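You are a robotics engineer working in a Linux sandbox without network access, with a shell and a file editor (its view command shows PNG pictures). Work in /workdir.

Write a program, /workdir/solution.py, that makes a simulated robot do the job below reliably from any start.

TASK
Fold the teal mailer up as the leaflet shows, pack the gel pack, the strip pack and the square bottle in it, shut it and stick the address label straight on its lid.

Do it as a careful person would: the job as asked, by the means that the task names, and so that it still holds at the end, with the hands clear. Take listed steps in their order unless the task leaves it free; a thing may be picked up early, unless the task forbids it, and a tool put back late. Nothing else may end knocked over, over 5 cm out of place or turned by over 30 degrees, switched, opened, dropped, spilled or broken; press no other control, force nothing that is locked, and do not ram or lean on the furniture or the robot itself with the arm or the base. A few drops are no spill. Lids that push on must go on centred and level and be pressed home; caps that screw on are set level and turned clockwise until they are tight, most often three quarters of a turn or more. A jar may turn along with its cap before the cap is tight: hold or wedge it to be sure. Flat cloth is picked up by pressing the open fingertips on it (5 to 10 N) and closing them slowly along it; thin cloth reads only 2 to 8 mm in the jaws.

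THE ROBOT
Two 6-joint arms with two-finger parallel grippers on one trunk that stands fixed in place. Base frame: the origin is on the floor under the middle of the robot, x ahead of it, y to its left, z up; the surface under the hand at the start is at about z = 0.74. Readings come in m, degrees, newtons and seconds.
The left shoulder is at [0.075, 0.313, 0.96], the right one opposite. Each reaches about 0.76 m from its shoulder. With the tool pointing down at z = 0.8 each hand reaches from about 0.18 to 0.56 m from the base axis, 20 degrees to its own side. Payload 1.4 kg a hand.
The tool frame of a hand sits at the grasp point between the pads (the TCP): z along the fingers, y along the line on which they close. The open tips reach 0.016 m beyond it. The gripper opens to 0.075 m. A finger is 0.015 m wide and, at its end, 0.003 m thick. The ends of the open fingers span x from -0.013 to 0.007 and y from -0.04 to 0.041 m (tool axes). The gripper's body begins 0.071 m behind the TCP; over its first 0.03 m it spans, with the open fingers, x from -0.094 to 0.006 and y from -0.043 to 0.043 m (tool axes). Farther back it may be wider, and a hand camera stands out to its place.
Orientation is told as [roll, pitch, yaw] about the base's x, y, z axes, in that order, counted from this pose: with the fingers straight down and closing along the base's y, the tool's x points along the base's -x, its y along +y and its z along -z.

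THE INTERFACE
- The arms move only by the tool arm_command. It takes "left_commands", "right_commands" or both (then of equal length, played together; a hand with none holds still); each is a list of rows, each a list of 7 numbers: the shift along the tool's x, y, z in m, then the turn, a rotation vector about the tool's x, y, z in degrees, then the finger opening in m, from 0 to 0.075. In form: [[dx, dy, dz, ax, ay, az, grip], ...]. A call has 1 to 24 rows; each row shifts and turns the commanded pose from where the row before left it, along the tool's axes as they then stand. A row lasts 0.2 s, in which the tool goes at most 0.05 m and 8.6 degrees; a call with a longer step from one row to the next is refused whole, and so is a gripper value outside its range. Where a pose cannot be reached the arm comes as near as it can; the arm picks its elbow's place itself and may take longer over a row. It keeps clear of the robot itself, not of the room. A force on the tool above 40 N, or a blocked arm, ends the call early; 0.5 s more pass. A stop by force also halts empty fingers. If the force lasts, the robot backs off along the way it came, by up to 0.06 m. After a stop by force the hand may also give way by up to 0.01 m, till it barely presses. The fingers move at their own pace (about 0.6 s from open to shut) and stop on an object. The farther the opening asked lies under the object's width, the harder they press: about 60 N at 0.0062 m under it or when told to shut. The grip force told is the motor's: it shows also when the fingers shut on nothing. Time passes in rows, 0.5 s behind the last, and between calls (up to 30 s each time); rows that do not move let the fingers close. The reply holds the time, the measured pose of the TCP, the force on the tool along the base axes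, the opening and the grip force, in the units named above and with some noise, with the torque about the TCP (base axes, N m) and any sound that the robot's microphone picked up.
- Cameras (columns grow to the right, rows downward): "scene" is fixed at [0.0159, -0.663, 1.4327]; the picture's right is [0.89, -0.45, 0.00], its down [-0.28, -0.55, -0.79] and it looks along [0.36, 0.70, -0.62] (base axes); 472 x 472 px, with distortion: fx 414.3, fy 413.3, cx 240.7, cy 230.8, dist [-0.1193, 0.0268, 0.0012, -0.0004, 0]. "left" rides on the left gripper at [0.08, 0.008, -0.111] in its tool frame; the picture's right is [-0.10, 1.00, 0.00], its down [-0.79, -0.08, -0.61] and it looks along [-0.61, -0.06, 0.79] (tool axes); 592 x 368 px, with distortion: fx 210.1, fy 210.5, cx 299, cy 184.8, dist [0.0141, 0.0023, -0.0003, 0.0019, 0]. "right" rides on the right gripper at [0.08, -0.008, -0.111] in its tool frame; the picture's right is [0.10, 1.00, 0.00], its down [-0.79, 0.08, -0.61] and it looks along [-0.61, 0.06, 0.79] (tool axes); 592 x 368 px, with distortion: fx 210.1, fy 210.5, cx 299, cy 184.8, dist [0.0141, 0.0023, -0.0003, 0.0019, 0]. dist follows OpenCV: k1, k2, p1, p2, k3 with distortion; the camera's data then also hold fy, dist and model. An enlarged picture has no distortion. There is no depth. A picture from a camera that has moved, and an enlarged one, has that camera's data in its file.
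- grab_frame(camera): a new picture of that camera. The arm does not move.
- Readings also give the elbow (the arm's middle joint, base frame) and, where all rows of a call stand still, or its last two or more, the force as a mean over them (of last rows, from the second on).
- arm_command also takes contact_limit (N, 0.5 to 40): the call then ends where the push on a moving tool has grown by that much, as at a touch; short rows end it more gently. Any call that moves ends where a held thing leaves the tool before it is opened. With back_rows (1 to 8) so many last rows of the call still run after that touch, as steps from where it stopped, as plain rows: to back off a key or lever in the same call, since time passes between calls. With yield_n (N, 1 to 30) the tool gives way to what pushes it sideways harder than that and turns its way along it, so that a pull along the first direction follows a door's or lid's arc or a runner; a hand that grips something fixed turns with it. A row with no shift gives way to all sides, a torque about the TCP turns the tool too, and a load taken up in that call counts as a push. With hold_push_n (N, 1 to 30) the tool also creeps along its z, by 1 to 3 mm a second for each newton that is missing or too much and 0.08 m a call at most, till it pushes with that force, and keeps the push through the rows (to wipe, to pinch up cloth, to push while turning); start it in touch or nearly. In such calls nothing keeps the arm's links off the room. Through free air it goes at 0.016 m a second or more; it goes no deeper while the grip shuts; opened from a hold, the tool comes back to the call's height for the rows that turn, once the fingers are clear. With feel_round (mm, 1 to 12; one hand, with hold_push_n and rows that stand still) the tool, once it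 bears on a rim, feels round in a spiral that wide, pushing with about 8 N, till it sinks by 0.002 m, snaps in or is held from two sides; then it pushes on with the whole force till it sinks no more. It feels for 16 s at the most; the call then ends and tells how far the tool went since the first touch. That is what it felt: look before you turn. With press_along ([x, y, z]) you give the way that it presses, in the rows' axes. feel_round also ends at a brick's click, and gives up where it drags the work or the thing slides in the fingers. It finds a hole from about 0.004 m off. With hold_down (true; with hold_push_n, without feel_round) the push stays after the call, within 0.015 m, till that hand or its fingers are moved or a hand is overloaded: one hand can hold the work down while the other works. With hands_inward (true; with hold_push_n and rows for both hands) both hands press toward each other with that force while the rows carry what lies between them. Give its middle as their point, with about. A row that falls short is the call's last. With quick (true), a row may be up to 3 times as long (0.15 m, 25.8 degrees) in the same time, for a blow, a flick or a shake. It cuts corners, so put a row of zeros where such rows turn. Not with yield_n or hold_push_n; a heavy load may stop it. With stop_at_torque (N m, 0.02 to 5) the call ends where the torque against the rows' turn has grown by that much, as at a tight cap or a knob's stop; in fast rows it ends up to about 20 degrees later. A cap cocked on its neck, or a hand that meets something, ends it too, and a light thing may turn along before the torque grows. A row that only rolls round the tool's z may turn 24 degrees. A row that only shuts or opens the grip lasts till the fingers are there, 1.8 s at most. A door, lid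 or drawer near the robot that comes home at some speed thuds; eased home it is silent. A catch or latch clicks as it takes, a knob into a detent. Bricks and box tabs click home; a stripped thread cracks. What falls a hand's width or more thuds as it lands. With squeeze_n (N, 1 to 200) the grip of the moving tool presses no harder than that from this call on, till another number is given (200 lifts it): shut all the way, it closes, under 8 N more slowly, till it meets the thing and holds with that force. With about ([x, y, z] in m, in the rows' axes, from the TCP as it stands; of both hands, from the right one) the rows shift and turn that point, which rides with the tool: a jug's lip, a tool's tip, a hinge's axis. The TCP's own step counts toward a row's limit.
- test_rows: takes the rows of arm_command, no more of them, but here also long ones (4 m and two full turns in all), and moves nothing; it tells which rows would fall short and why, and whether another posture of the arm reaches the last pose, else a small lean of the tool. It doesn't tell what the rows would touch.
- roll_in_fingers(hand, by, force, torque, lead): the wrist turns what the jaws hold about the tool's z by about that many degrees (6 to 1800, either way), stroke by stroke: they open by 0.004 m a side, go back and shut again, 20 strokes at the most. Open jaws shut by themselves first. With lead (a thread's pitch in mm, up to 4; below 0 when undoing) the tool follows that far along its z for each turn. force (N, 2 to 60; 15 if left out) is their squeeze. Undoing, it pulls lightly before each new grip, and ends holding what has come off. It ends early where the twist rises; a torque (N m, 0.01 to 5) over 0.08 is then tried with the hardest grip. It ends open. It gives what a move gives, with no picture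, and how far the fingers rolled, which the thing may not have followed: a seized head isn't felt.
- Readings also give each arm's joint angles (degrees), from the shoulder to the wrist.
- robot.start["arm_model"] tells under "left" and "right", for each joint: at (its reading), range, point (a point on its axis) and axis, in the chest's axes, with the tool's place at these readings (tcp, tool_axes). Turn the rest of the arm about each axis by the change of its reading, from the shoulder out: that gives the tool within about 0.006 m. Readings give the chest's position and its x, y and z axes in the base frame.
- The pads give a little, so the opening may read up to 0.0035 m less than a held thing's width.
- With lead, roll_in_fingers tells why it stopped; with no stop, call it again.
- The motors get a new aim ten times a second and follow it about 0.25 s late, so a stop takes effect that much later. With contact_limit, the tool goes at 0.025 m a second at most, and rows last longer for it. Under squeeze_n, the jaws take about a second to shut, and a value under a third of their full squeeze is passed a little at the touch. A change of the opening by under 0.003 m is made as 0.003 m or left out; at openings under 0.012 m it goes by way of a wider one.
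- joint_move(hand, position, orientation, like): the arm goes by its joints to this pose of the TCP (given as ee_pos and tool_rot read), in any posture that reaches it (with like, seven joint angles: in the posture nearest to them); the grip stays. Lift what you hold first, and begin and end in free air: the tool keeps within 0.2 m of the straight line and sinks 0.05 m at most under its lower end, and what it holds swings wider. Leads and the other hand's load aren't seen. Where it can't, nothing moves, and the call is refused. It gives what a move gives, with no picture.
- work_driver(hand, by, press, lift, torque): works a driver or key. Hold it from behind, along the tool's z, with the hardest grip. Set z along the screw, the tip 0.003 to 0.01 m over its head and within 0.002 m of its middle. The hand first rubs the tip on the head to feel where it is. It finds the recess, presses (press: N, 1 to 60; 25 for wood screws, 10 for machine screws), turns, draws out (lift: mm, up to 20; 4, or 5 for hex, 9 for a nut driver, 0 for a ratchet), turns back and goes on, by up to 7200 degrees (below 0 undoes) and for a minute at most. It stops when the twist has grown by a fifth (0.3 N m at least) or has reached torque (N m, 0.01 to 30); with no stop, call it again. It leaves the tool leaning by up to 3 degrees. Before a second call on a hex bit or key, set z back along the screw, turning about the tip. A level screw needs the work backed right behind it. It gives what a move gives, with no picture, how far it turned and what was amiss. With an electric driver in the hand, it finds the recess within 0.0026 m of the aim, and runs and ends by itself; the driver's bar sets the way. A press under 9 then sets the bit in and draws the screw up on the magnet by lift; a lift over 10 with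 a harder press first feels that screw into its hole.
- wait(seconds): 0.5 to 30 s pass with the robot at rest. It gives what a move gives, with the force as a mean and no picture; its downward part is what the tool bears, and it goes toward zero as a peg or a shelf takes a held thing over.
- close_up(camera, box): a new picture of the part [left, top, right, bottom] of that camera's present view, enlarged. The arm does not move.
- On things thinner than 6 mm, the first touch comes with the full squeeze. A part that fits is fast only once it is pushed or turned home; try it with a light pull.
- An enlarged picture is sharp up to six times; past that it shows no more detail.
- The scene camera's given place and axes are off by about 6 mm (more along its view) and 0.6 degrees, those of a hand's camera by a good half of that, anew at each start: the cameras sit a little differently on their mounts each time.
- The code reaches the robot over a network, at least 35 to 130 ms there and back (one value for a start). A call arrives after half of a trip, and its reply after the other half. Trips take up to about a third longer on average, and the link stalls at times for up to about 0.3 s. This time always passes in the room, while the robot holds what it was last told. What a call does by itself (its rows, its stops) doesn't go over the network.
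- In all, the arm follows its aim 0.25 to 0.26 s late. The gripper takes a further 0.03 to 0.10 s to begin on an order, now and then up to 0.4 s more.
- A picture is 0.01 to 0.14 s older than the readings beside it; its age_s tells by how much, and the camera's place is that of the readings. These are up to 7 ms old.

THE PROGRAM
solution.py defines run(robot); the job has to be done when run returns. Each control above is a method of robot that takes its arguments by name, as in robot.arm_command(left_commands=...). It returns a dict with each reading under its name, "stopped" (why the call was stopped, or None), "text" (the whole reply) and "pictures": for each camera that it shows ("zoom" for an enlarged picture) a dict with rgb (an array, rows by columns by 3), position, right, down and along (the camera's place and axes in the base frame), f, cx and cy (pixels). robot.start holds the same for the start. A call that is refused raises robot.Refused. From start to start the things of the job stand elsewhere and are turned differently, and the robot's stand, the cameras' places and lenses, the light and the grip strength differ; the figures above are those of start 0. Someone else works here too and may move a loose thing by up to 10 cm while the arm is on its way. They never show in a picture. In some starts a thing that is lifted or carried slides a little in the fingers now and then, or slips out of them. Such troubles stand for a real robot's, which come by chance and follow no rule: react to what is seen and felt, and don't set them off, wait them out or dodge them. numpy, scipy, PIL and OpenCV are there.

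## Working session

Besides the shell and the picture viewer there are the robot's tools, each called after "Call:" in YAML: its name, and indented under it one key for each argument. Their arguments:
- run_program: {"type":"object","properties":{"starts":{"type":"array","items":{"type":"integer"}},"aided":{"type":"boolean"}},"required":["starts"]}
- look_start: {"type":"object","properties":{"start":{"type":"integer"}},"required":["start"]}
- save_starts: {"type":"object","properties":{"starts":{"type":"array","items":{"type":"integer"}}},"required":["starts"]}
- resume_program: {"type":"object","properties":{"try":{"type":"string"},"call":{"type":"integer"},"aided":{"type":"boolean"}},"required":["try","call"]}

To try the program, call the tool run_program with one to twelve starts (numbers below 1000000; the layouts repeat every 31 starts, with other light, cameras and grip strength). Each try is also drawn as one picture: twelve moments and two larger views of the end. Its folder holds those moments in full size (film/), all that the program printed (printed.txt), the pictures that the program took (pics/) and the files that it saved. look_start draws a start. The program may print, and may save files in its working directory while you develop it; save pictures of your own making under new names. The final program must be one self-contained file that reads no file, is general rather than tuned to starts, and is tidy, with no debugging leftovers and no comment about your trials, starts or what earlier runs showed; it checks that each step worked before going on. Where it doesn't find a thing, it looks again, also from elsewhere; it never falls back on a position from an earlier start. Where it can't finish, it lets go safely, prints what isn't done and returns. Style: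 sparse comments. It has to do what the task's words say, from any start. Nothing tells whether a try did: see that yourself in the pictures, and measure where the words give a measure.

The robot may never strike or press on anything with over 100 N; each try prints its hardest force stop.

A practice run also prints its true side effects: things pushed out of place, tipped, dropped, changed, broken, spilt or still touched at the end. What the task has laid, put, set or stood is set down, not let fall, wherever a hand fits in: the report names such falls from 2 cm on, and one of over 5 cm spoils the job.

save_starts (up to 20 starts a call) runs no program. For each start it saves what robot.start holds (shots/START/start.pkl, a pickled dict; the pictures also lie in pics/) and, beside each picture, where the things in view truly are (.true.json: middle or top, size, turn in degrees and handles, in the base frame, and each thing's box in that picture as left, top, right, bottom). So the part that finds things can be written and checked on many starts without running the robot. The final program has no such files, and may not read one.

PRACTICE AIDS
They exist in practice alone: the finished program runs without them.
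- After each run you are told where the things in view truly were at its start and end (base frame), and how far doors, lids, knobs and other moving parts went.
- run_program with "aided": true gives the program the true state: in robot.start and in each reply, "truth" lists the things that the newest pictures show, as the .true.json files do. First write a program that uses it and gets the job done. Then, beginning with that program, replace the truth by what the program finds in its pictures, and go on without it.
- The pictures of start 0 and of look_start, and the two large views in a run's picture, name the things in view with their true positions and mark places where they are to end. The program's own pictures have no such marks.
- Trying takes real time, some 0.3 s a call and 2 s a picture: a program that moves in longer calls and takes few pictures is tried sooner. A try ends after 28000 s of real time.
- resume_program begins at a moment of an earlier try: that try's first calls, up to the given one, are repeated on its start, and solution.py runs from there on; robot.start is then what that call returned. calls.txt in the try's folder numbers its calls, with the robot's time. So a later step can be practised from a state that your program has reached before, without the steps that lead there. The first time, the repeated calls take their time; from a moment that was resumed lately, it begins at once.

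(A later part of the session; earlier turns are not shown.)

Call:
run_program:
  starts: [15,17,19,21,22,24,25,26,28,18,13,16]
  aided: true

```text
start 15: the program ran to its end; ended at 872 s after 579 calls; force stops 0; side effects: none; picture: runs/094_start15/film.png
truly, at the start (base frame, m): teal mailer middle [0.474, 0.003, 0.741], turned -87.0 degrees; gel pack middle [0.664, 0.285, 0.748], turned 114.0 degrees; teal mailer inside top [0.478, 0.003, 0.743], turned -87.0 degrees; strip pack middle [0.473, 0.314, 0.748], turned -19.0 degrees; square bottle middle [0.421, 0.43, 0.755], turned -115.0 degrees; address label middle [0.517, -0.391, 0.815], turned -56.0 degrees; manifold lid middle [0.443, 0.774, 0.765], turned -90.0 degrees; label feeder middle [0.548, -0.37, 0.777], turned -56.0 degrees; teal mailer right inner wall middle [0.483, -0.188, 0.741], turned to 0.0 degrees (shut 90.0, open 0.0); stopcock holder middle [0.55, 0.79, 0.748], turned -90.0 degrees; teal mailer right front ear middle [0.398, -0.119, 0.741], turned to -0.0 degrees (shut 90.0, open 0.0); teal mailer right wall top middle [0.481, -0.156, 0.741], turned to 0.0 degrees (shut 90.0, open 0.0); teal mailer right outer wall middle [0.48, -0.124, 0.741], turned to -0.0 degrees (shut 90.0, open 0.0)
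truly, at the end (base frame, m): teal mailer middle [0.374, -0.006, 0.741], turned -99.0 degrees; address label middle [0.517, -0.391, 0.815], turned -56.0 degrees; teal mailer right wall top middle [0.36, -0.1, 0.8], turned to 81.1 degrees (shut 90.0, open 0.0); teal mailer right outer wall middle [0.359, -0.104, 0.771], turned to 89.6 degrees (shut 90.0, open 0.0); teal mailer right front ear middle [0.329, -0.096, 0.769], turned to 89.5 degrees (shut 90.0, open 0.0); teal mailer right inner wall middle [0.36, -0.097, 0.772], turned to 98.1 degrees (shut 90.0, open 0.0); teal mailer left wall top middle [0.389, 0.088, 0.8], turned to 82.6 degrees (shut 90.0, open 0.0); teal mailer left front ear middle [0.359, 0.092, 0.769], turned to 89.5 degrees (shut 90.0, open 0.0); teal mailer left outer wall middle [0.389, 0.091, 0.771], turned to 89.6 degrees (shut 90.0, open 0.0); teal mailer left inner wall middle [0.388, 0.084, 0.772], turned to 96.6 degrees (shut 90.0, open 0.0); teal mailer left lid wing middle [0.388, 0.075, 0.777], turned to 103.3 degrees (shut 90.0, open 0.0); label feeder middle [0.548, -0.37, 0.777], turned -56.0 degrees; teal mailer lid middle [0.375, -0.006, 0.797], turned to 91.2 degrees (shut 90.0, open 0.0); teal mailer front wall middle [0.321, 0.002, 0.77], turned to 89.1 degrees (shut 90.0, open 0.0); teal mailer tuck flap middle [0.324, 0.002, 0.769], turned to 88.3 degrees (shut 90.0, open 0.0); teal mailer back wall middle [0.427, -0.014, 0.771], turned to 91.3 degrees (shut 90.0, open 0.0)
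truly, parts that move: teal mailer right inner wall turns from 90 (shut) to 0 (open) degrees: 0 at the start, 0 to 109.7 on the way, 98.1 at the end; teal mailer right front ear turns from 90 (shut) to 0 (open) degrees: -0 at the start, -51.3 to 141.8 on the way, 89.5 at the end; teal mailer right wall top turns from 90 (shut) to 0 (open) degrees: 0 at the start, 0 to 98.3 on the way, 81.1 at the end; teal mailer right outer wall turns from 90 (shut) to 0 (open) degrees: -0 at the start, -1.6 to 90.5 on the way, 89.6 at the end; teal mailer left inner wall turns from 90 (shut) to 0 (open) degrees: 0 at the start, 0 to 100.1 on the way, 96.6 at the end; teal mailer left front ear turns from 90 (shut) to 0 (open) degrees: -0 at the start, -51.3 to 151.9 on the way, 89.5 at the end; teal mailer left wall top turns from 90 (shut) to 0 (open) degrees: 0 at the start, 0 to 98.9 on the way, 82.6 at the end; teal mailer left outer wall turns from 90 (shut) to 0 (open) degrees: -0 at the start, -0 to 90.5 on the way, 89.6 at the end
Stopped: the hands have no room. Not done: stick the label straight.

start 17: the program ran to its end; ended at 832 s after 531 calls; force stops 0; side effects: none; picture: runs/094_start17/film.png
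truly, at the start (base frame, m): teal mailer middle [0.384, -0.064, 0.741], turned -111.0 degrees; gel pack middle [0.361, 0.333, 0.748], turned 31.0 degrees; teal mailer inside top [0.388, -0.065, 0.743], turned -111.0 degrees; strip pack middle [0.286, 0.216, 0.748], turned -140.0 degrees; square bottle middle [0.498, 0.177, 0.755], turned 150.0 degrees; address label middle [0.521, -0.327, 0.815], turned -125.0 degrees; teal mailer right front ear middle [0.265, -0.144, 0.741], turned to -0.0 degrees (shut 90.0, open 0.0); teal mailer right outer wall middle [0.338, -0.182, 0.741], turned to -0.0 degrees (shut 90.0, open 0.0); teal mailer right wall top middle [0.326, -0.212, 0.741], turned to 0.0 degrees (shut 90.0, open 0.0); teal mailer front wall middle [0.307, -0.033, 0.741], turned to 0.0 degrees (shut 90.0, open 0.0); teal mailer left front ear middle [0.352, 0.077, 0.741], turned to -0.0 degrees (shut 90.0, open 0.0); teal mailer right inner wall middle [0.315, -0.242, 0.741], turned to 0.0 degrees (shut 90.0, open 0.0); teal mailer left inner wall middle [0.454, 0.115, 0.741], turned to 0.0 degrees (shut 90.0, open 0.0); teal mailer left wall top middle [0.443, 0.085, 0.741], turned to 0.0 degrees (shut 90.0, open 0.0); teal mailer right back ear middle [0.417, -0.204, 0.741], turned to 0.0 degrees (shut 90.0, open 0.0); teal mailer left outer wall middle [0.431, 0.055, 0.741], turned to -0.0 degrees (shut 90.0, open 0.0)
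truly, at the end (base frame, m): teal mailer middle [0.381, 0.003, 0.741], turned -47.0 degrees; strip pack middle [0.362, 0.014, 0.768], turned 134.0 degrees; square bottle middle [0.492, 0.418, 0.755], turned 150.0 degrees; address label middle [0.521, -0.327, 0.815], turned -125.0 degrees; teal mailer left lid wing middle [0.345, 0.118, 0.853], turned to 1.5 degrees (shut 90.0, open 0.0); teal mailer left wall top middle [0.315, 0.072, 0.8], turned to 81.0 degrees (shut 90.0, open 0.0); teal mailer left outer wall middle [0.313, 0.075, 0.771], turned to 89.6 degrees (shut 90.0, open 0.0); teal mailer tuck flap middle [0.419, 0.039, 0.93], turned to 0.0 degrees (shut 90.0, open 0.0); teal mailer left inner wall middle [0.318, 0.07, 0.772], turned to 98.2 degrees (shut 90.0, open 0.0); teal mailer right front ear middle [0.424, -0.087, 0.769], turned to 89.5 degrees (shut 90.0, open 0.0); teal mailer right wall top middle [0.446, -0.066, 0.8], turned to 79.6 degrees (shut 90.0, open 0.0); teal mailer lid middle [0.419, 0.04, 0.852], turned to 0.8 degrees (shut 90.0, open 0.0); teal mailer front wall middle [0.341, -0.034, 0.77], turned to 89.3 degrees (shut 90.0, open 0.0); label feeder middle [0.551, -0.348, 0.777], turned -125.0 degrees; teal mailer right outer wall middle [0.448, -0.068, 0.771], turned to 89.6 degrees (shut 90.0, open 0.0); teal mailer right inner wall middle [0.443, -0.063, 0.772], turned to 99.5 degrees (shut 90.0, open 0.0)
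truly, parts that move: teal mailer right front ear turns from 90 (shut) to 0 (open) degrees: -0 at the start, -59.1 to 139.8 on the way, 89.5 at the end; teal mailer right outer wall turns from 90 (shut) to 0 (open) degrees: -0 at the start, -0 to 90.5 on the way, 89.6 at the end; teal mailer right wall top turns from 90 (shut) to 0 (open) degrees: 0 at the start, 0 to 99.2 on the way, 79.6 at the end; teal mailer front wall turns from 90 (shut) to 0 (open) degrees: 0 at the start, 0 to 156.6 on the way, 89.3 at the end; teal mailer left front ear turns from 90 (shut) to 0 (open) degrees: -0 at the start, -59.1 to 130.2 on the way, 89.5 at the end; teal mailer right inner wall turns from 90 (shut) to 0 (open) degrees: 0 at the start, 0 to 110.1 on the way, 99.5 at the end; teal mailer left inner wall turns from 90 (shut) to 0 (open) degrees: 0 at the start, 0 to 109.1 on the way, 98.2 at the end; teal mailer left wall top turns from 90 (shut) to 0 (open) degrees: 0 at the start, 0 to 98.3 on the way, 81 at the end
Stopped: the left hand cannot reach far enough. Not done: pack, fold the lid in, see that it is shut, stick the label straight.

start 19: the program ran to its end; ended at 1000 s after 649 calls; force stops 0; side effects: none; picture: runs/094_start19/film.png
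truly, at the start (base frame, m): teal mailer middle [0.42, -0.015, 0.741], turned -103.0 degrees; gel pack middle [0.636, 0.212, 0.748], turned -163.0 degrees; teal mailer inside top [0.424, -0.016, 0.743], turned -103.0 degrees; strip pack middle [0.453, 0.272, 0.748], turned -94.0 degrees; square bottle middle [0.378, 0.226, 0.755], turned -90.0 degrees; address label middle [0.64, -0.417, 0.815], turned -112.0 degrees; teal mailer right front ear middle [0.314, -0.112, 0.741], turned to -0.0 degrees (shut 90.0, open 0.0); teal mailer right outer wall middle [0.391, -0.14, 0.741], turned to -0.0 degrees (shut 90.0, open 0.0); teal mailer right wall top middle [0.384, -0.171, 0.741], turned to 0.0 degrees (shut 90.0, open 0.0); teal mailer right inner wall middle [0.376, -0.202, 0.741], turned to 0.0 degrees (shut 90.0, open 0.0); manifold lid middle [0.393, 0.674, 0.765], turned -90.0 degrees; teal mailer front wall middle [0.34, 0.003, 0.741], turned to 0.0 degrees (shut 90.0, open 0.0); teal mailer right back ear middle [0.473, -0.15, 0.741], turned to 0.0 degrees (shut 90.0, open 0.0); teal mailer back wall middle [0.501, -0.034, 0.741], turned to -0.0 degrees (shut 90.0, open 0.0); stopcock holder middle [0.5, 0.69, 0.748], turned -90.0 degrees; teal mailer right lid wing middle [0.556, -0.158, 0.741], turned to 0.0 degrees (shut 90.0, open 0.0)
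truly, at the end (base frame, m): teal mailer middle [0.381, -0.01, 0.741], turned -91.0 degrees; gel pack middle [0.378, 0.015, 0.751], turned 90.0 degrees; strip pack middle [0.379, 0.005, 0.768], turned -91.0 degrees; square bottle middle [0.384, -0.062, 0.758], turned 179.0 degrees; address label middle [0.64, -0.417, 0.815], turned -112.0 degrees; teal mailer right wall top middle [0.379, -0.105, 0.8], turned to 81.3 degrees (shut 90.0, open 0.0); teal mailer right lid wing middle [0.377, -0.092, 0.814], turned to 103.2 degrees (shut 90.0, open 0.0); teal mailer left wall top middle [0.383, 0.085, 0.8], turned to 81.1 degrees (shut 90.0, open 0.0); teal mailer left lid wing middle [0.381, 0.072, 0.814], turned to 103.3 degrees (shut 90.0, open 0.0); teal mailer right outer wall middle [0.379, -0.109, 0.771], turned to 89.6 degrees (shut 90.0, open 0.0); teal mailer left front ear middle [0.354, 0.085, 0.769], turned to 89.5 degrees (shut 90.0, open 0.0); teal mailer left outer wall middle [0.384, 0.088, 0.771], turned to 89.6 degrees (shut 90.0, open 0.0); teal mailer left inner wall middle [0.383, 0.081, 0.772], turned to 98.1 degrees (shut 90.0, open 0.0); teal mailer tuck flap middle [0.324, -0.009, 0.853], turned to 50.9 degrees (shut 90.0, open 0.0); teal mailer lid middle [0.391, -0.01, 0.83], turned to 53.2 degrees (shut 90.0, open 0.0); teal mailer front wall middle [0.328, -0.009, 0.77], turned to 91.0 degrees (shut 90.0, open 0.0)
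truly, parts that move: teal mailer right front ear turns from 90 (shut) to 0 (open) degrees: -0 at the start, -45.3 to 136.5 on the way, 89.5 at the end; teal mailer right outer wall turns from 90 (shut) to 0 (open) degrees: -0 at the start, -0 to 90.4 on the way, 89.6 at the end; teal mailer right wall top turns from 90 (shut) to 0 (open) degrees: 0 at the start, -0.1 to 97.7 on the way, 81.3 at the end; teal mailer right inner wall turns from 90 (shut) to 0 (open) degrees: 0 at the start, 0 to 106.8 on the way, 97.9 at the end; teal mailer front wall turns from 90 (shut) to 0 (open) degrees: 0 at the start, 0 to 152.6 on the way, 91 at the end; teal mailer right back ear turns from 90 (shut) to 0 (open) degrees: 0 at the start, 0 to 147.1 on the way, 89.5 at the end; teal mailer back wall turns from 90 (shut) to 0 (open) degrees: -0 at the start, -1.3 to 128.6 on the way, 91.2 at the end; teal mailer right lid wing turns from 90 (shut) to 0 (open) degrees: 0 at the start, 0 to 172 on the way, 103.2 at the end
Stopped: the lid does not go down. Not done: see that it is shut, stick the label straight.

start 21: the program ran to its end; ended at 809 s after 494 calls; force stops 0; side effects: none; picture: runs/094_start21/film.png
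truly, at the start (base frame, m): teal mailer middle [0.379, 0.04, 0.741], turned -90.0 degrees; gel pack middle [0.576, 0.207, 0.748], turned 174.0 degrees; teal mailer inside top [0.383, 0.04, 0.743], turned -90.0 degrees; strip pack middle [0.293, 0.217, 0.75], turned -175.0 degrees; square bottle middle [0.369, 0.342, 0.755], turned -138.0 degrees; address label middle [0.517, -0.312, 0.815], turned -79.0 degrees; teal mailer left inner wall middle [0.379, 0.232, 0.741], turned to 0.0 degrees (shut 90.0, open 0.0); teal mailer left wall top middle [0.379, 0.2, 0.741], turned to 0.0 degrees (shut 90.0, open 0.0); teal mailer left front ear middle [0.297, 0.159, 0.741], turned to -0.0 degrees (shut 90.0, open 0.0); teal mailer left outer wall middle [0.379, 0.168, 0.741], turned to -0.0 degrees (shut 90.0, open 0.0); teal mailer right front ear middle [0.298, -0.079, 0.741], turned to -0.0 degrees (shut 90.0, open 0.0); teal mailer left back ear middle [0.461, 0.159, 0.741], turned to 0.0 degrees (shut 90.0, open 0.0); teal mailer front wall middle [0.296, 0.04, 0.741], turned to 0.0 degrees (shut 90.0, open 0.0); teal mailer right outer wall middle [0.379, -0.087, 0.741], turned to -0.0 degrees (shut 90.0, open 0.0); teal mailer right wall top middle [0.38, -0.12, 0.741], turned to 0.0 degrees (shut 90.0, open 0.0); teal mailer right inner wall middle [0.38, -0.152, 0.741], turned to 0.0 degrees (shut 90.0, open 0.0)
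truly, at the end (base frame, m): teal mailer middle [0.382, 0.012, 0.741], turned -47.0 degrees; strip pack middle [0.363, 0.028, 0.768], turned 133.0 degrees; square bottle middle [0.448, 0.53, 0.755], turned -149.0 degrees; address label middle [0.517, -0.312, 0.815], turned -79.0 degrees; teal mailer left lid wing middle [0.348, 0.127, 0.853], turned to 1.4 degrees (shut 90.0, open 0.0); teal mailer left wall top middle [0.318, 0.082, 0.8], turned to 82.2 degrees (shut 90.0, open 0.0); teal mailer left outer wall middle [0.315, 0.084, 0.771], turned to 89.6 degrees (shut 90.0, open 0.0); teal mailer left inner wall middle [0.32, 0.079, 0.772], turned to 97.0 degrees (shut 90.0, open 0.0); teal mailer tuck flap middle [0.42, 0.047, 0.93], turned to 0.0 degrees (shut 90.0, open 0.0); teal mailer right front ear middle [0.424, -0.079, 0.769], turned to 89.5 degrees (shut 90.0, open 0.0); teal mailer lid middle [0.421, 0.048, 0.852], turned to 0.5 degrees (shut 90.0, open 0.0); teal mailer right wall top middle [0.446, -0.058, 0.8], turned to 80.9 degrees (shut 90.0, open 0.0); label feeder middle [0.554, -0.305, 0.777], turned -79.0 degrees; teal mailer front wall middle [0.342, -0.025, 0.77], turned to 89.5 degrees (shut 90.0, open 0.0); teal mailer right outer wall middle [0.449, -0.061, 0.771], turned to 89.6 degrees (shut 90.0, open 0.0); teal mailer right inner wall middle [0.444, -0.056, 0.772], turned to 98.3 degrees (shut 90.0, open 0.0)
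truly, parts that move: teal mailer left inner wall turns from 90 (shut) to 0 (open) degrees: 0 at the start, 0 to 109.2 on the way, 97 at the end; teal mailer left wall top turns from 90 (shut) to 0 (open) degrees: 0 at the start, 0 to 98.2 on the way, 82.2 at the end; teal mailer left front ear turns from 90 (shut) to 0 (open) degrees: -0 at the start, -59.2 to 156.9 on the way, 89.5 at the end; teal mailer left outer wall turns from 90 (shut) to 0 (open) degrees: -0 at the start, -0 to 90.5 on the way, 89.6 at the end; teal mailer right front ear turns from 90 (shut) to 0 (open) degrees: -0 at the start, -59.2 to 137.6 on the way, 89.5 at the end; teal mailer left back ear turns from 90 (shut) to 0 (open) degrees: 0 at the start, -1.4 to 148.7 on the way, 89.5 at the end; teal mailer front wall turns from 90 (shut) to 0 (open) degrees: 0 at the start, 0 to 156.6 on the way, 89.5 at the end; teal mailer right outer wall turns from 90 (shut) to 0 (open) degrees: -0 at the start, -1.4 to 90.5 on the way, 89.6 at the end
Stopped: the left hand cannot reach far enough. Not done: pack, fold the lid in, see that it is shut, stick the label straight.

start 22: the program ran to its end; ended at 692 s after 439 calls; force stops 1, the hardest at 40 N; side effects: none; picture: runs/094_start22/film.png
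truly, at the start (base frame, m): teal mailer middle [0.406, -0.006, 0.741], turned -63.0 degrees; gel pack middle [0.612, 0.219, 0.748], turned 176.0 degrees; teal mailer inside top [0.41, -0.004, 0.743], turned -63.0 degrees; strip pack middle [0.462, 0.295, 0.748], turned 81.0 degrees; square bottle middle [0.6, 0.128, 0.758], turned -22.0 degrees; address label middle [0.552, -0.405, 0.815], turned -105.0 degrees; manifold lid middle [0.343, 0.724, 0.765], turned -90.0 degrees; teal mailer front wall middle [0.333, -0.044, 0.741], turned to 0.0 degrees (shut 90.0, open 0.0); teal mailer right front ear middle [0.388, -0.149, 0.741], turned to -0.0 degrees (shut 90.0, open 0.0); stopcock holder middle [0.45, 0.74, 0.748], turned -90.0 degrees; teal mailer left front ear middle [0.279, 0.062, 0.741], turned to -0.0 degrees (shut 90.0, open 0.0); teal mailer right outer wall middle [0.464, -0.119, 0.741], turned to -0.0 degrees (shut 90.0, open 0.0); teal mailer left outer wall middle [0.348, 0.108, 0.741], turned to -0.0 degrees (shut 90.0, open 0.0); teal mailer right wall top middle [0.479, -0.148, 0.741], turned to 0.0 degrees (shut 90.0, open 0.0); teal mailer left wall top middle [0.333, 0.136, 0.741], turned to 0.0 degrees (shut 90.0, open 0.0); teal mailer right inner wall middle [0.494, -0.176, 0.741], turned to 0.0 degrees (shut 90.0, open 0.0)
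truly, at the end (base frame, m): teal mailer middle [0.38, -0.007, 0.741], turned -50.0 degrees; strip pack middle [0.361, 0.008, 0.768], turned 130.0 degrees; square bottle middle [0.377, 0.414, 0.755], turned -30.0 degrees; address label middle [0.552, -0.405, 0.815], turned -105.0 degrees; teal mailer left lid wing middle [0.351, 0.11, 0.853], turned to 1.4 degrees (shut 90.0, open 0.0); teal mailer left wall top middle [0.319, 0.067, 0.8], turned to 81.0 degrees (shut 90.0, open 0.0); teal mailer left outer wall middle [0.317, 0.069, 0.771], turned to 89.6 degrees (shut 90.0, open 0.0); teal mailer tuck flap middle [0.419, 0.026, 0.93], turned to 0.0 degrees (shut 90.0, open 0.0); teal mailer left inner wall middle [0.321, 0.064, 0.772], turned to 98.2 degrees (shut 90.0, open 0.0); teal mailer lid middle [0.42, 0.027, 0.852], turned to 1.2 degrees (shut 90.0, open 0.0); teal mailer right wall top middle [0.44, -0.08, 0.8], turned to 80.0 degrees (shut 90.0, open 0.0); teal mailer front wall middle [0.338, -0.041, 0.77], turned to 89.4 degrees (shut 90.0, open 0.0); teal mailer right outer wall middle [0.442, -0.082, 0.771], turned to 89.6 degrees (shut 90.0, open 0.0); teal mailer right lid wing middle [0.489, -0.056, 0.853], turned to 0.0 degrees (shut 90.0, open 0.0); teal mailer back wall middle [0.421, 0.028, 0.771], turned to 90.1 degrees (shut 90.0, open 0.0); label feeder middle [0.588, -0.414, 0.777], turned -105.0 degrees
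truly, parts that move: teal mailer front wall turns from 90 (shut) to 0 (open) degrees: 0 at the start, 0 to 154.6 on the way, 89.4 at the end; teal mailer right front ear turns from 90 (shut) to 0 (open) degrees: -0 at the start, -52.7 to 137.1 on the way, 89.5 at the end; teal mailer left front ear turns from 90 (shut) to 0 (open) degrees: -0 at the start, -52.7 to 152.7 on the way, 89.5 at the end; teal mailer right outer wall turns from 90 (shut) to 0 (open) degrees: -0 at the start, -0 to 90.5 on the way, 89.6 at the end; teal mailer left outer wall turns from 90 (shut) to 0 (open) degrees: -0 at the start, -0 to 90.5 on the way, 89.6 at the end; teal mailer right wall top turns from 90 (shut) to 0 (open) degrees: 0 at the start, 0 to 98 on the way, 80 at the end; teal mailer left wall top turns from 90 (shut) to 0 (open) degrees: 0 at the start, -0.1 to 98.4 on the way, 81 at the end; teal mailer right inner wall turns from 90 (shut) to 0 (open) degrees: 0 at the start, 0 to 109.3 on the way, 99.2 at the end
Stopped: the left hand cannot reach far enough. Not done: pack, fold the lid in, see that it is shut, stick the label straight.

start 24: the program ran to its end; ended at 955 s after 624 calls; force stops 2, the hardest at 41 N; side effects: wj label is still touched; picture: runs/094_start24/film.png
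truly, at the start (base frame, m): teal mailer middle [0.427, 0.038, 0.741], turned -126.0 degrees; gel pack middle [0.556, 0.283, 0.748], turned 134.0 degrees; teal mailer inside top [0.43, 0.036, 0.743], turned -126.0 degrees; strip pack middle [0.37, 0.262, 0.748], turned -16.0 degrees; square bottle middle [0.329, 0.394, 0.755], turned 168.0 degrees; address label middle [0.37, -0.389, 0.815], turned -109.0 degrees; teal mailer right wall top middle [0.334, -0.092, 0.741], turned to 0.0 degrees (shut 90.0, open 0.0); teal mailer right outer wall middle [0.353, -0.066, 0.741], turned to -0.0 degrees (shut 90.0, open 0.0); teal mailer right inner wall middle [0.315, -0.118, 0.741], turned to 0.0 degrees (shut 90.0, open 0.0); teal mailer right front ear middle [0.291, -0.011, 0.741], turned to -0.0 degrees (shut 90.0, open 0.0); teal mailer right back ear middle [0.424, -0.106, 0.741], turned to 0.0 degrees (shut 90.0, open 0.0); teal mailer front wall middle [0.36, 0.086, 0.741], turned to 0.0 degrees (shut 90.0, open 0.0); teal mailer back wall middle [0.494, -0.01, 0.741], turned to -0.0 degrees (shut 90.0, open 0.0); teal mailer right lid wing middle [0.498, -0.146, 0.741], turned to 0.0 degrees (shut 90.0, open 0.0); teal mailer lid middle [0.561, -0.058, 0.741], turned to -0.0 degrees (shut 90.0, open 0.0); teal mailer left front ear middle [0.429, 0.182, 0.741], turned to -0.0 degrees (shut 90.0, open 0.0)
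truly, at the end (base frame, m): address label middle [0.335, -0.279, 0.893], turned 47.0 degrees; label feeder middle [0.405, -0.401, 0.777], turned -109.0 degrees; teal mailer right wall top middle [0.357, -0.1, 0.8], turned to 79.3 degrees (shut 90.0, open 0.0); teal mailer right front ear middle [0.327, -0.098, 0.769], turned to 89.5 degrees (shut 90.0, open 0.0); teal mailer right outer wall middle [0.357, -0.103, 0.771], turned to 89.6 degrees (shut 90.0, open 0.0); teal mailer right inner wall middle [0.358, -0.096, 0.772], turned to 99.9 degrees (shut 90.0, open 0.0); teal mailer left wall top middle [0.368, 0.09, 0.8], turned to 81.1 degrees (shut 90.0, open 0.0); teal mailer left front ear middle [0.337, 0.092, 0.769], turned to 89.5 degrees (shut 90.0, open 0.0); teal mailer left outer wall middle [0.368, 0.094, 0.771], turned to 89.6 degrees (shut 90.0, open 0.0); teal mailer left inner wall middle [0.367, 0.087, 0.772], turned to 98.1 degrees (shut 90.0, open 0.0); teal mailer left lid wing middle [0.368, 0.077, 0.777], turned to 103.2 degrees (shut 90.0, open 0.0); teal mailer lid middle [0.363, -0.005, 0.797], turned to 91.3 degrees (shut 90.0, open 0.0); teal mailer front wall middle [0.308, -0.002, 0.77], turned to 89.2 degrees (shut 90.0, open 0.0); teal mailer tuck flap middle [0.311, -0.002, 0.769], turned to 88.3 degrees (shut 90.0, open 0.0); teal mailer back wall middle [0.416, -0.008, 0.771], turned to 91.2 degrees (shut 90.0, open 0.0)
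truly, parts that move: teal mailer right wall top turns from 90 (shut) to 0 (open) degrees: 0 at the start, -0.1 to 98 on the way, 79.3 at the end; teal mailer right outer wall turns from 90 (shut) to 0 (open) degrees: -0 at the start, -0.3 to 90.5 on the way, 89.6 at the end; teal mailer right inner wall turns from 90 (shut) to 0 (open) degrees: 0 at the start, -0.1 to 109.3 on the way, 99.9 at the end; teal mailer right front ear turns from 90 (shut) to 0 (open) degrees: -0 at the start, -59.7 to 138.9 on the way, 89.5 at the end; teal mailer right back ear turns from 90 (shut) to 0 (open) degrees: 0 at the start, -0.9 to 151.5 on the way, 89.5 at the end; teal mailer front wall turns from 90 (shut) to 0 (open) degrees: 0 at the start, 0 to 156.7 on the way, 89.2 at the end; teal mailer back wall turns from 90 (shut) to 0 (open) degrees: -0 at the start, -2.3 to 135 on the way, 91.2 at the end; teal mailer right lid wing turns from 90 (shut) to 0 (open) degrees: 0 at the start, 0 to 172 on the way, 103.2 at the end
Stopped: the address label is not to be seen. Not done: stick the label straight.

start 25: the program ran to its end; ended at 932 s after 609 calls; force stops 0; side effects: wj tank lid was pushed out of place; wj label is still touched; picture: runs/094_start25/film.png
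truly, at the start (base frame, m): teal mailer middle [0.461, -0.19, 0.741], turned -86.0 degrees; gel pack middle [0.649, 0.195, 0.748], turned 21.0 degrees; teal mailer inside top [0.465, -0.189, 0.743], turned -86.0 degrees; strip pack middle [0.532, 0.152, 0.748], turned -115.0 degrees; square bottle middle [0.396, 0.109, 0.755], turned -140.0 degrees; address label middle [0.613, -0.503, 0.815], turned -80.0 degrees; teal mailer front wall middle [0.379, -0.196, 0.741], turned to 0.0 degrees (shut 90.0, open 0.0); teal mailer right front ear middle [0.389, -0.314, 0.741], turned to -0.0 degrees (shut 90.0, open 0.0); teal mailer left front ear middle [0.371, -0.077, 0.741], turned to -0.0 degrees (shut 90.0, open 0.0); teal mailer right outer wall middle [0.471, -0.317, 0.741], turned to -0.0 degrees (shut 90.0, open 0.0); teal mailer left outer wall middle [0.452, -0.063, 0.741], turned to -0.0 degrees (shut 90.0, open 0.0); teal mailer right wall top middle [0.473, -0.349, 0.741], turned to 0.0 degrees (shut 90.0, open 0.0); teal mailer back wall middle [0.544, -0.184, 0.741], turned to -0.0 degrees (shut 90.0, open 0.0); teal mailer left wall top middle [0.449, -0.03, 0.741], turned to 0.0 degrees (shut 90.0, open 0.0); teal mailer right inner wall middle [0.475, -0.381, 0.741], turned to 0.0 degrees (shut 90.0, open 0.0); teal mailer right back ear middle [0.551, -0.302, 0.741], turned to 0.0 degrees (shut 90.0, open 0.0)
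truly, at the end (base frame, m): teal mailer middle [0.373, -0.013, 0.741], turned -94.0 degrees; address label middle [0.283, -0.277, 0.881], turned -134.0 degrees; teal mailer right wall top middle [0.366, -0.108, 0.8], turned to 80.7 degrees (shut 90.0, open 0.0); teal mailer right front ear middle [0.335, -0.106, 0.769], turned to 89.5 degrees (shut 90.0, open 0.0); teal mailer left wall top middle [0.38, 0.082, 0.8], turned to 80.6 degrees (shut 90.0, open 0.0); teal mailer right outer wall middle [0.365, -0.111, 0.771], turned to 89.6 degrees (shut 90.0, open 0.0); teal mailer right inner wall middle [0.366, -0.104, 0.772], turned to 98.5 degrees (shut 90.0, open 0.0); teal mailer left front ear middle [0.349, 0.084, 0.769], turned to 89.5 degrees (shut 90.0, open 0.0); teal mailer left outer wall middle [0.38, 0.085, 0.771], turned to 89.6 degrees (shut 90.0, open 0.0); teal mailer left inner wall middle [0.38, 0.078, 0.772], turned to 98.6 degrees (shut 90.0, open 0.0); teal mailer left lid wing middle [0.38, 0.069, 0.777], turned to 103.2 degrees (shut 90.0, open 0.0); teal mailer lid middle [0.373, -0.013, 0.797], turned to 91.3 degrees (shut 90.0, open 0.0); teal mailer front wall middle [0.319, -0.009, 0.77], turned to 89.2 degrees (shut 90.0, open 0.0); teal mailer tuck flap middle [0.322, -0.009, 0.769], turned to 88.3 degrees (shut 90.0, open 0.0); teal mailer back wall middle [0.426, -0.017, 0.771], turned to 91.2 degrees (shut 90.0, open 0.0); label feeder middle [0.617, -0.46, 0.777], turned -113.0 degrees
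truly, parts that move: teal mailer front wall turns from 90 (shut) to 0 (open) degrees: 0 at the start, 0 to 154.6 on the way, 89.2 at the end; teal mailer right front ear turns from 90 (shut) to 0 (open) degrees: -0 at the start, -52.6 to 140.5 on the way, 89.5 at the end; teal mailer left front ear turns from 90 (shut) to 0 (open) degrees: -0 at the start, -52.6 to 150.9 on the way, 89.5 at the end; teal mailer right outer wall turns from 90 (shut) to 0 (open) degrees: -0 at the start, -0 to 90.5 on the way, 89.6 at the end; teal mailer left outer wall turns from 90 (shut) to 0 (open) degrees: -0 at the start, -0 to 90.5 on the way, 89.6 at the end; teal mailer right wall top turns from 90 (shut) to 0 (open) degrees: 0 at the start, 0 to 99.2 on the way, 80.7 at the end; teal mailer back wall turns from 90 (shut) to 0 (open) degrees: -0 at the start, -1.4 to 134.8 on the way, 91.2 at the end; teal mailer left wall top turns from 90 (shut) to 0 (open) degrees: 0 at the start, 0 to 99.2 on the way, 80.6 at the end
Stopped: the address label is not to be seen. Not done: stick the label straight.

start 26: the program ran to its end; ended at 649 s after 417 calls; force stops 0; side effects: none; picture: runs/094_start26/film.png
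truly, at the start (base frame, m): teal mailer middle [0.443, -0.138, 0.741], turned -111.0 degrees; gel pack middle [0.52, 0.215, 0.748], turned -84.0 degrees; teal mailer inside top [0.447, -0.139, 0.743], turned -111.0 degrees; strip pack middle [0.389, 0.116, 0.748], turned 103.0 degrees; square bottle middle [0.392, 0.224, 0.755], turned 127.0 degrees; address label middle [0.438, -0.522, 0.815], turned -100.0 degrees; teal mailer right front ear middle [0.324, -0.219, 0.741], turned to -0.0 degrees (shut 90.0, open 0.0); teal mailer front wall middle [0.366, -0.108, 0.741], turned to 0.0 degrees (shut 90.0, open 0.0); teal mailer right outer wall middle [0.397, -0.257, 0.741], turned to -0.0 degrees (shut 90.0, open 0.0); teal mailer right wall top middle [0.386, -0.287, 0.741], turned to 0.0 degrees (shut 90.0, open 0.0); teal mailer right inner wall middle [0.374, -0.317, 0.741], turned to 0.0 degrees (shut 90.0, open 0.0); teal mailer right back ear middle [0.477, -0.278, 0.741], turned to 0.0 degrees (shut 90.0, open 0.0); teal mailer back wall middle [0.521, -0.168, 0.741], turned to -0.0 degrees (shut 90.0, open 0.0); teal mailer left front ear middle [0.409, 0.002, 0.741], turned to -0.0 degrees (shut 90.0, open 0.0); teal mailer left outer wall middle [0.489, -0.019, 0.741], turned to -0.0 degrees (shut 90.0, open 0.0); teal mailer right lid wing middle [0.558, -0.298, 0.741], turned to 0.0 degrees (shut 90.0, open 0.0)
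truly, at the end (base frame, m): teal mailer middle [0.405, 0.001, 0.741], turned -52.0 degrees; gel pack middle [0.392, 0.014, 0.751], turned -52.0 degrees; teal mailer inside top [0.409, 0.004, 0.743], turned -52.0 degrees; strip pack middle [0.39, 0.014, 0.768], turned 128.0 degrees; square bottle middle [0.379, 0.415, 0.755], turned 120.0 degrees; address label middle [0.438, -0.522, 0.815], turned -100.0 degrees; teal mailer left lid wing middle [0.381, 0.119, 0.853], turned to 1.2 degrees (shut 90.0, open 0.0); teal mailer left wall top middle [0.347, 0.076, 0.8], turned to 82.0 degrees (shut 90.0, open 0.0); teal mailer left outer wall middle [0.345, 0.079, 0.771], turned to 89.6 degrees (shut 90.0, open 0.0); teal mailer left inner wall middle [0.349, 0.073, 0.772], turned to 97.2 degrees (shut 90.0, open 0.0); teal mailer tuck flap middle [0.446, 0.033, 0.93], turned to 0.0 degrees (shut 90.0, open 0.0); teal mailer right front ear middle [0.44, -0.093, 0.769], turned to 89.5 degrees (shut 90.0, open 0.0); teal mailer lid middle [0.447, 0.034, 0.852], turned to 1.2 degrees (shut 90.0, open 0.0); teal mailer right wall top middle [0.464, -0.074, 0.8], turned to 81.8 degrees (shut 90.0, open 0.0); teal mailer front wall middle [0.362, -0.032, 0.77], turned to 89.4 degrees (shut 90.0, open 0.0); teal mailer right outer wall middle [0.466, -0.077, 0.771], turned to 89.6 degrees (shut 90.0, open 0.0)
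truly, parts that move: teal mailer right front ear turns from 90 (shut) to 0 (open) degrees: -0 at the start, -54.7 to 140.7 on the way, 89.5 at the end; teal mailer front wall turns from 90 (shut) to 0 (open) degrees: 0 at the start, 0 to 155.2 on the way, 89.4 at the end; teal mailer right outer wall turns from 90 (shut) to 0 (open) degrees: -0 at the start, -0 to 90.5 on the way, 89.6 at the end; teal mailer right wall top turns from 90 (shut) to 0 (open) degrees: 0 at the start, -0.1 to 99 on the way, 81.8 at the end; teal mailer right inner wall turns from 90 (shut) to 0 (open) degrees: 0 at the start, 0 to 109.6 on the way, 97.4 at the end; teal mailer right back ear turns from 90 (shut) to 0 (open) degrees: 0 at the start, -0.1 to 150.7 on the way, 89.5 at the end; teal mailer back wall turns from 90 (shut) to 0 (open) degrees: -0 at the start, -0.8 to 132.8 on the way, 89.9 at the end; teal mailer left front ear turns from 90 (shut) to 0 (open) degrees: -0 at the start, -54.7 to 154.8 on the way, 89.5 at the end
Stopped: the hands have no room. Not done: pack, fold the lid in, see that it is shut, stick the label straight.

start 28: the program ran to its end; ended at 940 s after 617 calls; force stops 0; side effects: none; picture: runs/094_start28/film.png
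truly, at the start (base frame, m): teal mailer middle [0.467, -0.074, 0.741], turned -111.0 degrees; gel pack middle [0.601, 0.28, 0.748], turned -142.0 degrees; teal mailer inside top [0.47, -0.075, 0.743], turned -111.0 degrees; strip pack middle [0.696, 0.176, 0.748], turned 2.0 degrees; square bottle middle [0.422, 0.23, 0.755], turned 117.0 degrees; address label middle [0.462, -0.451, 0.815], turned -75.0 degrees; teal mailer right front ear middle [0.347, -0.154, 0.741], turned to -0.0 degrees (shut 90.0, open 0.0); teal mailer front wall middle [0.389, -0.044, 0.741], turned to 0.0 degrees (shut 90.0, open 0.0); teal mailer right outer wall middle [0.42, -0.192, 0.741], turned to -0.0 degrees (shut 90.0, open 0.0); teal mailer right wall top middle [0.409, -0.223, 0.741], turned to 0.0 degrees (shut 90.0, open 0.0); teal mailer right inner wall middle [0.397, -0.252, 0.741], turned to 0.0 degrees (shut 90.0, open 0.0); teal mailer right back ear middle [0.5, -0.214, 0.741], turned to 0.0 degrees (shut 90.0, open 0.0); teal mailer left front ear middle [0.433, 0.067, 0.741], turned to -0.0 degrees (shut 90.0, open 0.0); teal mailer back wall middle [0.544, -0.104, 0.741], turned to -0.0 degrees (shut 90.0, open 0.0); manifold lid middle [0.443, 0.674, 0.765], turned -90.0 degrees; teal mailer left outer wall middle [0.513, 0.045, 0.741], turned to -0.0 degrees (shut 90.0, open 0.0)
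truly, at the end (base frame, m): teal mailer middle [0.392, -0.007, 0.741], turned -90.0 degrees; address label middle [0.397, -0.03, 0.799], turned -93.0 degrees; teal mailer right wall top middle [0.392, -0.102, 0.8], turned to 82.0 degrees (shut 90.0, open 0.0); teal mailer right front ear middle [0.362, -0.102, 0.769], turned to 89.5 degrees (shut 90.0, open 0.0); teal mailer left wall top middle [0.392, 0.089, 0.8], turned to 79.9 degrees (shut 90.0, open 0.0); teal mailer right outer wall middle [0.392, -0.105, 0.771], turned to 89.6 degrees (shut 90.0, open 0.0); teal mailer left front ear middle [0.361, 0.088, 0.769], turned to 89.5 degrees (shut 90.0, open 0.0); teal mailer right inner wall middle [0.392, -0.098, 0.772], turned to 97.3 degrees (shut 90.0, open 0.0); teal mailer left outer wall middle [0.392, 0.092, 0.771], turned to 89.6 degrees (shut 90.0, open 0.0); teal mailer left inner wall middle [0.392, 0.085, 0.772], turned to 99.3 degrees (shut 90.0, open 0.0); teal mailer left lid wing middle [0.393, 0.076, 0.777], turned to 103.3 degrees (shut 90.0, open 0.0); label feeder middle [0.498, -0.442, 0.777], turned -75.0 degrees; teal mailer lid middle [0.393, -0.007, 0.797], turned to 91.4 degrees (shut 90.0, open 0.0); teal mailer front wall middle [0.338, -0.007, 0.77], turned to 89.3 degrees (shut 90.0, open 0.0); teal mailer tuck flap middle [0.341, -0.007, 0.769], turned to 88.1 degrees (shut 90.0, open 0.0); teal mailer back wall middle [0.446, -0.006, 0.771], turned to 91.1 degrees (shut 90.0, open 0.0)
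truly, parts that move: teal mailer right front ear turns from 90 (shut) to 0 (open) degrees: -0 at the start, -52.7 to 141.4 on the way, 89.5 at the end; teal mailer front wall turns from 90 (shut) to 0 (open) degrees: 0 at the start, 0 to 154.7 on the way, 89.3 at the end; teal mailer right outer wall turns from 90 (shut) to 0 (open) degrees: -0 at the start, -0 to 90.5 on the way, 89.6 at the end; teal mailer right wall top turns from 90 (shut) to 0 (open) degrees: 0 at the start, 0 to 98.4 on the way, 82 at the end; teal mailer right inner wall turns from 90 (shut) to 0 (open) degrees: 0 at the start, 0 to 105.5 on the way, 97.3 at the end; teal mailer right back ear turns from 90 (shut) to 0 (open) degrees: 0 at the start, -0.1 to 145.5 on the way, 89.5 at the end; teal mailer left front ear turns from 90 (shut) to 0 (open) degrees: -0 at the start, -52.7 to 154.3 on the way, 89.5 at the end; teal mailer back wall turns from 90 (shut) to 0 (open) degrees: -0 at the start, -0.3 to 134.2 on the way, 91.1 at the end
The mailer is folded, packed, shut and labelled.

start 18: the program ran to its end; ended at 817 s after 462 calls; force stops 0; side effects: none; picture: runs/094_start18/film.png
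truly, at the start (base frame, m): teal mailer middle [0.349, -0.051, 0.741], turned -115.0 degrees; gel pack middle [0.444, 0.295, 0.748], turned 134.0 degrees; teal mailer inside top [0.353, -0.052, 0.743], turned -115.0 degrees; strip pack middle [0.594, 0.229, 0.748], turned -99.0 degrees; square bottle middle [0.316, 0.258, 0.755], turned 109.0 degrees; address label middle [0.461, -0.397, 0.815], turned -115.0 degrees; teal mailer right outer wall middle [0.296, -0.167, 0.741], turned to -0.0 degrees (shut 90.0, open 0.0); teal mailer right wall top middle [0.283, -0.196, 0.741], turned to 0.0 degrees (shut 90.0, open 0.0); teal mailer right front ear middle [0.226, -0.125, 0.741], turned to -0.0 degrees (shut 90.0, open 0.0); teal mailer right back ear middle [0.374, -0.192, 0.741], turned to 0.0 degrees (shut 90.0, open 0.0); teal mailer right inner wall middle [0.27, -0.225, 0.741], turned to 0.0 degrees (shut 90.0, open 0.0); teal mailer left front ear middle [0.324, 0.091, 0.741], turned to -0.0 degrees (shut 90.0, open 0.0); teal mailer left inner wall middle [0.429, 0.124, 0.741], turned to 0.0 degrees (shut 90.0, open 0.0); teal mailer front wall middle [0.274, -0.016, 0.741], turned to 0.0 degrees (shut 90.0, open 0.0); teal mailer back wall middle [0.425, -0.085, 0.741], turned to -0.0 degrees (shut 90.0, open 0.0); teal mailer left wall top middle [0.416, 0.095, 0.741], turned to 0.0 degrees (shut 90.0, open 0.0)
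truly, at the end (base frame, m): teal mailer middle [0.388, 0.016, 0.741], turned -73.0 degrees; gel pack middle [0.45, 0.511, 0.748], turned 150.0 degrees; teal mailer inside top [0.391, 0.018, 0.743], turned -73.0 degrees; strip pack middle [0.521, 0.425, 0.748], turned -119.0 degrees; square bottle middle [0.314, 0.509, 0.755], turned 120.0 degrees; address label middle [0.461, -0.397, 0.815], turned -115.0 degrees; teal mailer left lid wing middle [0.405, 0.135, 0.853], turned to 0.0 degrees (shut 90.0, open 0.0); teal mailer left inner wall middle [0.331, 0.2, 0.742], turned to 0.0 degrees (shut 90.0, open 0.0); teal mailer left wall top middle [0.341, 0.169, 0.742], turned to -0.0 degrees (shut 90.0, open 0.0); teal mailer left back ear middle [0.404, 0.146, 0.769], turned to 0.0 degrees (shut 90.0, open 0.0); teal mailer left front ear middle [0.292, 0.109, 0.769], turned to -24.1 degrees (shut 90.0, open 0.0); teal mailer left outer wall middle [0.35, 0.138, 0.742], turned to 0.4 degrees (shut 90.0, open 0.0); teal mailer right wall top middle [0.416, -0.075, 0.799], turned to 91.1 degrees (shut 90.0, open 0.0); label feeder middle [0.495, -0.412, 0.777], turned -115.0 degrees; teal mailer right front ear middle [0.386, -0.084, 0.77], turned to 89.5 degrees (shut 90.0, open 0.0); teal mailer right lid wing middle [0.469, -0.072, 0.853], turned to 0.2 degrees (shut 90.0, open 0.0)
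truly, parts that move: teal mailer right outer wall turns from 90 (shut) to 0 (open) degrees: -0 at the start, -0 to 90.5 on the way, 89.5 at the end; teal mailer right wall top turns from 90 (shut) to 0 (open) degrees: 0 at the start, -0.1 to 99.3 on the way, 91.1 at the end; teal mailer right front ear turns from 90 (shut) to 0 (open) degrees: -0 at the start, -54.6 to 139.1 on the way, 89.5 at the end; teal mailer right back ear turns from 90 (shut) to 0 (open) degrees: 0 at the start, 0 to 153.2 on the way, 89.5 at the end; teal mailer right inner wall turns from 90 (shut) to 0 (open) degrees: 0 at the start, 0 to 99.6 on the way, 88.2 at the end; teal mailer left front ear turns from 90 (shut) to 0 (open) degrees: -0 at the start, -54.6 to -0 on the way, -24.1 at the end; teal mailer left inner wall turns from 90 (shut) to 0 (open) degrees: 0 at the start, 0 to 0 on the way, 0 at the end; teal mailer front wall turns from 90 (shut) to 0 (open) degrees: 0 at the start, 0 to 155.2 on the way, 88.4 at the end
Stopped: a side wall does not click home. Not done: fold the side walls, pack, fold the lid in, see that it is shut, stick the label straight.

start 13: the program ran to its end; ended at 963 s after 616 calls; force stops 0; side effects: none; picture: runs/094_start13/film.png
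truly, at the start (base frame, m): teal mailer middle [0.435, 0.066, 0.741], turned -91.0 degrees; gel pack middle [0.612, 0.172, 0.751], turned 9.0 degrees; teal mailer inside top [0.439, 0.066, 0.743], turned -91.0 degrees; strip pack middle [0.574, 0.297, 0.748], turned -85.0 degrees; square bottle middle [0.378, 0.334, 0.755], turned -178.0 degrees; address label middle [0.402, -0.438, 0.815], turned -76.0 degrees; teal mailer right front ear middle [0.352, -0.052, 0.742], turned to -0.0 degrees (shut 90.0, open 0.0); teal mailer left front ear middle [0.355, 0.185, 0.741], turned to -0.0 degrees (shut 90.0, open 0.0); teal mailer right outer wall middle [0.434, -0.062, 0.742], turned to -0.0 degrees (shut 90.0, open 0.0); teal mailer right wall top middle [0.433, -0.094, 0.742], turned to -0.0 degrees (shut 90.0, open 0.0); teal mailer right inner wall middle [0.433, -0.126, 0.742], turned to -0.0 degrees (shut 90.0, open 0.0); teal mailer left inner wall middle [0.437, 0.257, 0.742], turned to -0.0 degrees (shut 90.0, open 0.0); teal mailer left wall top middle [0.437, 0.225, 0.742], turned to -0.0 degrees (shut 90.0, open 0.0); teal mailer left outer wall middle [0.437, 0.193, 0.742], turned to 0.0 degrees (shut 90.0, open 0.0); teal mailer front wall middle [0.352, 0.067, 0.742], turned to -0.0 degrees (shut 90.0, open 0.0); teal mailer right back ear middle [0.515, -0.054, 0.741], turned to 0.0 degrees (shut 90.0, open 0.0)
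truly, at the end (base frame, m): teal mailer middle [0.38, -0.009, 0.741], turned -91.0 degrees; address label middle [0.383, -0.034, 0.799], turned -94.0 degrees; teal mailer right wall top middle [0.378, -0.104, 0.8], turned to 80.2 degrees (shut 90.0, open 0.0); teal mailer left wall top middle [0.381, 0.086, 0.8], turned to 80.7 degrees (shut 90.0, open 0.0); label feeder middle [0.438, -0.431, 0.777], turned -74.0 degrees; teal mailer right front ear middle [0.348, -0.103, 0.769], turned to 89.5 degrees (shut 90.0, open 0.0); teal mailer left front ear middle [0.351, 0.087, 0.769], turned to 89.5 degrees (shut 90.0, open 0.0); teal mailer right outer wall middle [0.378, -0.107, 0.771], turned to 89.6 degrees (shut 90.0, open 0.0); teal mailer left outer wall middle [0.381, 0.09, 0.771], turned to 89.6 degrees (shut 90.0, open 0.0); teal mailer right inner wall middle [0.379, -0.1, 0.772], turned to 99.0 degrees (shut 90.0, open 0.0); teal mailer left inner wall middle [0.381, 0.083, 0.772], turned to 98.5 degrees (shut 90.0, open 0.0); teal mailer left lid wing middle [0.382, 0.073, 0.777], turned to 103.3 degrees (shut 90.0, open 0.0); teal mailer lid middle [0.38, -0.009, 0.797], turned to 91.3 degrees (shut 90.0, open 0.0); teal mailer front wall middle [0.326, -0.008, 0.77], turned to 89.2 degrees (shut 90.0, open 0.0); teal mailer tuck flap middle [0.329, -0.008, 0.769], turned to 88.3 degrees (shut 90.0, open 0.0); teal mailer back wall middle [0.433, -0.01, 0.771], turned to 91.3 degrees (shut 90.0, open 0.0)
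truly, parts that move: teal mailer right front ear turns from 90 (shut) to 0 (open) degrees: -0 at the start, -50.9 to 140.8 on the way, 89.5 at the end; teal mailer left front ear turns from 90 (shut) to 0 (open) degrees: -0 at the start, -50.9 to 161.4 on the way, 89.5 at the end; teal mailer right outer wall turns from 90 (shut) to 0 (open) degrees: -0 at the start, -0 to 90.4 on the way, 89.6 at the end; teal mailer right wall top turns from 90 (shut) to 0 (open) degrees: -0 at the start, -0 to 98.2 on the way, 80.2 at the end; teal mailer right inner wall turns from 90 (shut) to 0 (open) degrees: -0 at the start, -0 to 109.1 on the way, 99 at the end; teal mailer left inner wall turns from 90 (shut) to 0 (open) degrees: -0 at the start, -0 to 100.5 on the way, 98.5 at the end; teal mailer left wall top turns from 90 (shut) to 0 (open) degrees: -0 at the start, -0.1 to 98.2 on the way, 80.7 at the end; teal mailer left outer wall turns from 90 (shut) to 0 (open) degrees: 0 at the start, 0 to 90.5 on the way, 89.6 at the end
The mailer is folded, packed, shut and labelled.

start 16: the program ran to its end; ended at 1107 s after 682 calls; force stops 0; side effects: none; picture: runs/094_start16/film.png
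truly, at the start (base frame, m): teal mailer middle [0.443, 0.061, 0.742], turned -116.0 degrees; gel pack middle [0.683, 0.265, 0.748], turned 118.0 degrees; teal mailer inside top [0.446, 0.059, 0.743], turned -116.0 degrees; strip pack middle [0.499, 0.352, 0.748], turned -129.0 degrees; square bottle middle [0.386, 0.303, 0.755], turned 155.0 degrees; address label middle [0.586, -0.373, 0.815], turned -72.0 degrees; teal mailer right inner wall middle [0.358, -0.111, 0.742], turned to -0.0 degrees (shut 90.0, open 0.0); teal mailer right wall top middle [0.372, -0.082, 0.742], turned to -0.0 degrees (shut 90.0, open 0.0); teal mailer right outer wall middle [0.386, -0.053, 0.742], turned to -0.0 degrees (shut 90.0, open 0.0); teal mailer right front ear middle [0.317, -0.009, 0.742], turned to -0.0 degrees (shut 90.0, open 0.0); teal mailer left front ear middle [0.422, 0.203, 0.742], turned to -0.0 degrees (shut 90.0, open 0.0); teal mailer right back ear middle [0.463, -0.081, 0.742], turned to -0.0 degrees (shut 90.0, open 0.0); teal mailer left wall top middle [0.513, 0.204, 0.742], turned to -0.0 degrees (shut 90.0, open 0.0); teal mailer left inner wall middle [0.527, 0.233, 0.742], turned to -0.0 degrees (shut 90.0, open 0.0); teal mailer left outer wall middle [0.499, 0.175, 0.742], turned to -0.0 degrees (shut 90.0, open 0.0); teal mailer front wall middle [0.369, 0.098, 0.742], turned to -0.0 degrees (shut 90.0, open 0.0)
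truly, at the end (base frame, m): teal mailer middle [0.384, -0.008, 0.741], turned -93.0 degrees; address label middle [0.386, -0.033, 0.799], turned -96.0 degrees; teal mailer right wall top middle [0.379, -0.103, 0.8], turned to 79.7 degrees (shut 90.0, open 0.0); teal mailer left wall top middle [0.388, 0.087, 0.8], turned to 80.5 degrees (shut 90.0, open 0.0); teal mailer right front ear middle [0.348, -0.102, 0.769], turned to 89.5 degrees (shut 90.0, open 0.0); teal mailer right outer wall middle [0.379, -0.107, 0.771], turned to 89.6 degrees (shut 90.0, open 0.0); teal mailer right inner wall middle [0.379, -0.1, 0.772], turned to 99.5 degrees (shut 90.0, open 0.0); teal mailer left front ear middle [0.358, 0.088, 0.769], turned to 89.5 degrees (shut 90.0, open 0.0); teal mailer left outer wall middle [0.388, 0.09, 0.771], turned to 89.6 degrees (shut 90.0, open 0.0); teal mailer left inner wall middle [0.388, 0.083, 0.772], turned to 98.7 degrees (shut 90.0, open 0.0); teal mailer left lid wing middle [0.388, 0.074, 0.777], turned to 103.3 degrees (shut 90.0, open 0.0); teal mailer lid middle [0.384, -0.008, 0.797], turned to 91.2 degrees (shut 90.0, open 0.0); teal mailer front wall middle [0.329, -0.006, 0.77], turned to 89.1 degrees (shut 90.0, open 0.0); teal mailer tuck flap middle [0.332, -0.006, 0.769], turned to 88.3 degrees (shut 90.0, open 0.0); teal mailer back wall middle [0.437, -0.011, 0.771], turned to 91.3 degrees (shut 90.0, open 0.0); label feeder middle [0.617, -0.36, 0.777], turned -75.0 degrees
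truly, parts that move: teal mailer right inner wall turns from 90 (shut) to 0 (open) degrees: -0 at the start, -0 to 111.3 on the way, 99.5 at the end; teal mailer right wall top turns from 90 (shut) to 0 (open) degrees: -0 at the start, -0 to 99.2 on the way, 79.7 at the end; teal mailer right outer wall turns from 90 (shut) to 0 (open) degrees: -0 at the start, -0 to 90.5 on the way, 89.6 at the end; teal mailer right front ear turns from 90 (shut) to 0 (open) degrees: -0 at the start, -48.8 to 138.2 on the way, 89.5 at the end; teal mailer left front ear turns from 90 (shut) to 0 (open) degrees: -0 at the start, -48.8 to 151.6 on the way, 89.5 at the end; teal mailer right back ear turns from 90 (shut) to 0 (open) degrees: -0 at the start, -0.1 to 148.4 on the way, 89.5 at the end; teal mailer left wall top turns from 90 (shut) to 0 (open) degrees: -0 at the start, -0 to 99.4 on the way, 80.5 at the end; teal mailer left inner wall turns from 90 (shut) to 0 (open) degrees: -0 at the start, -0 to 108.8 on the way, 98.7 at the end
The mailer is folded, packed, shut and labelled.
```

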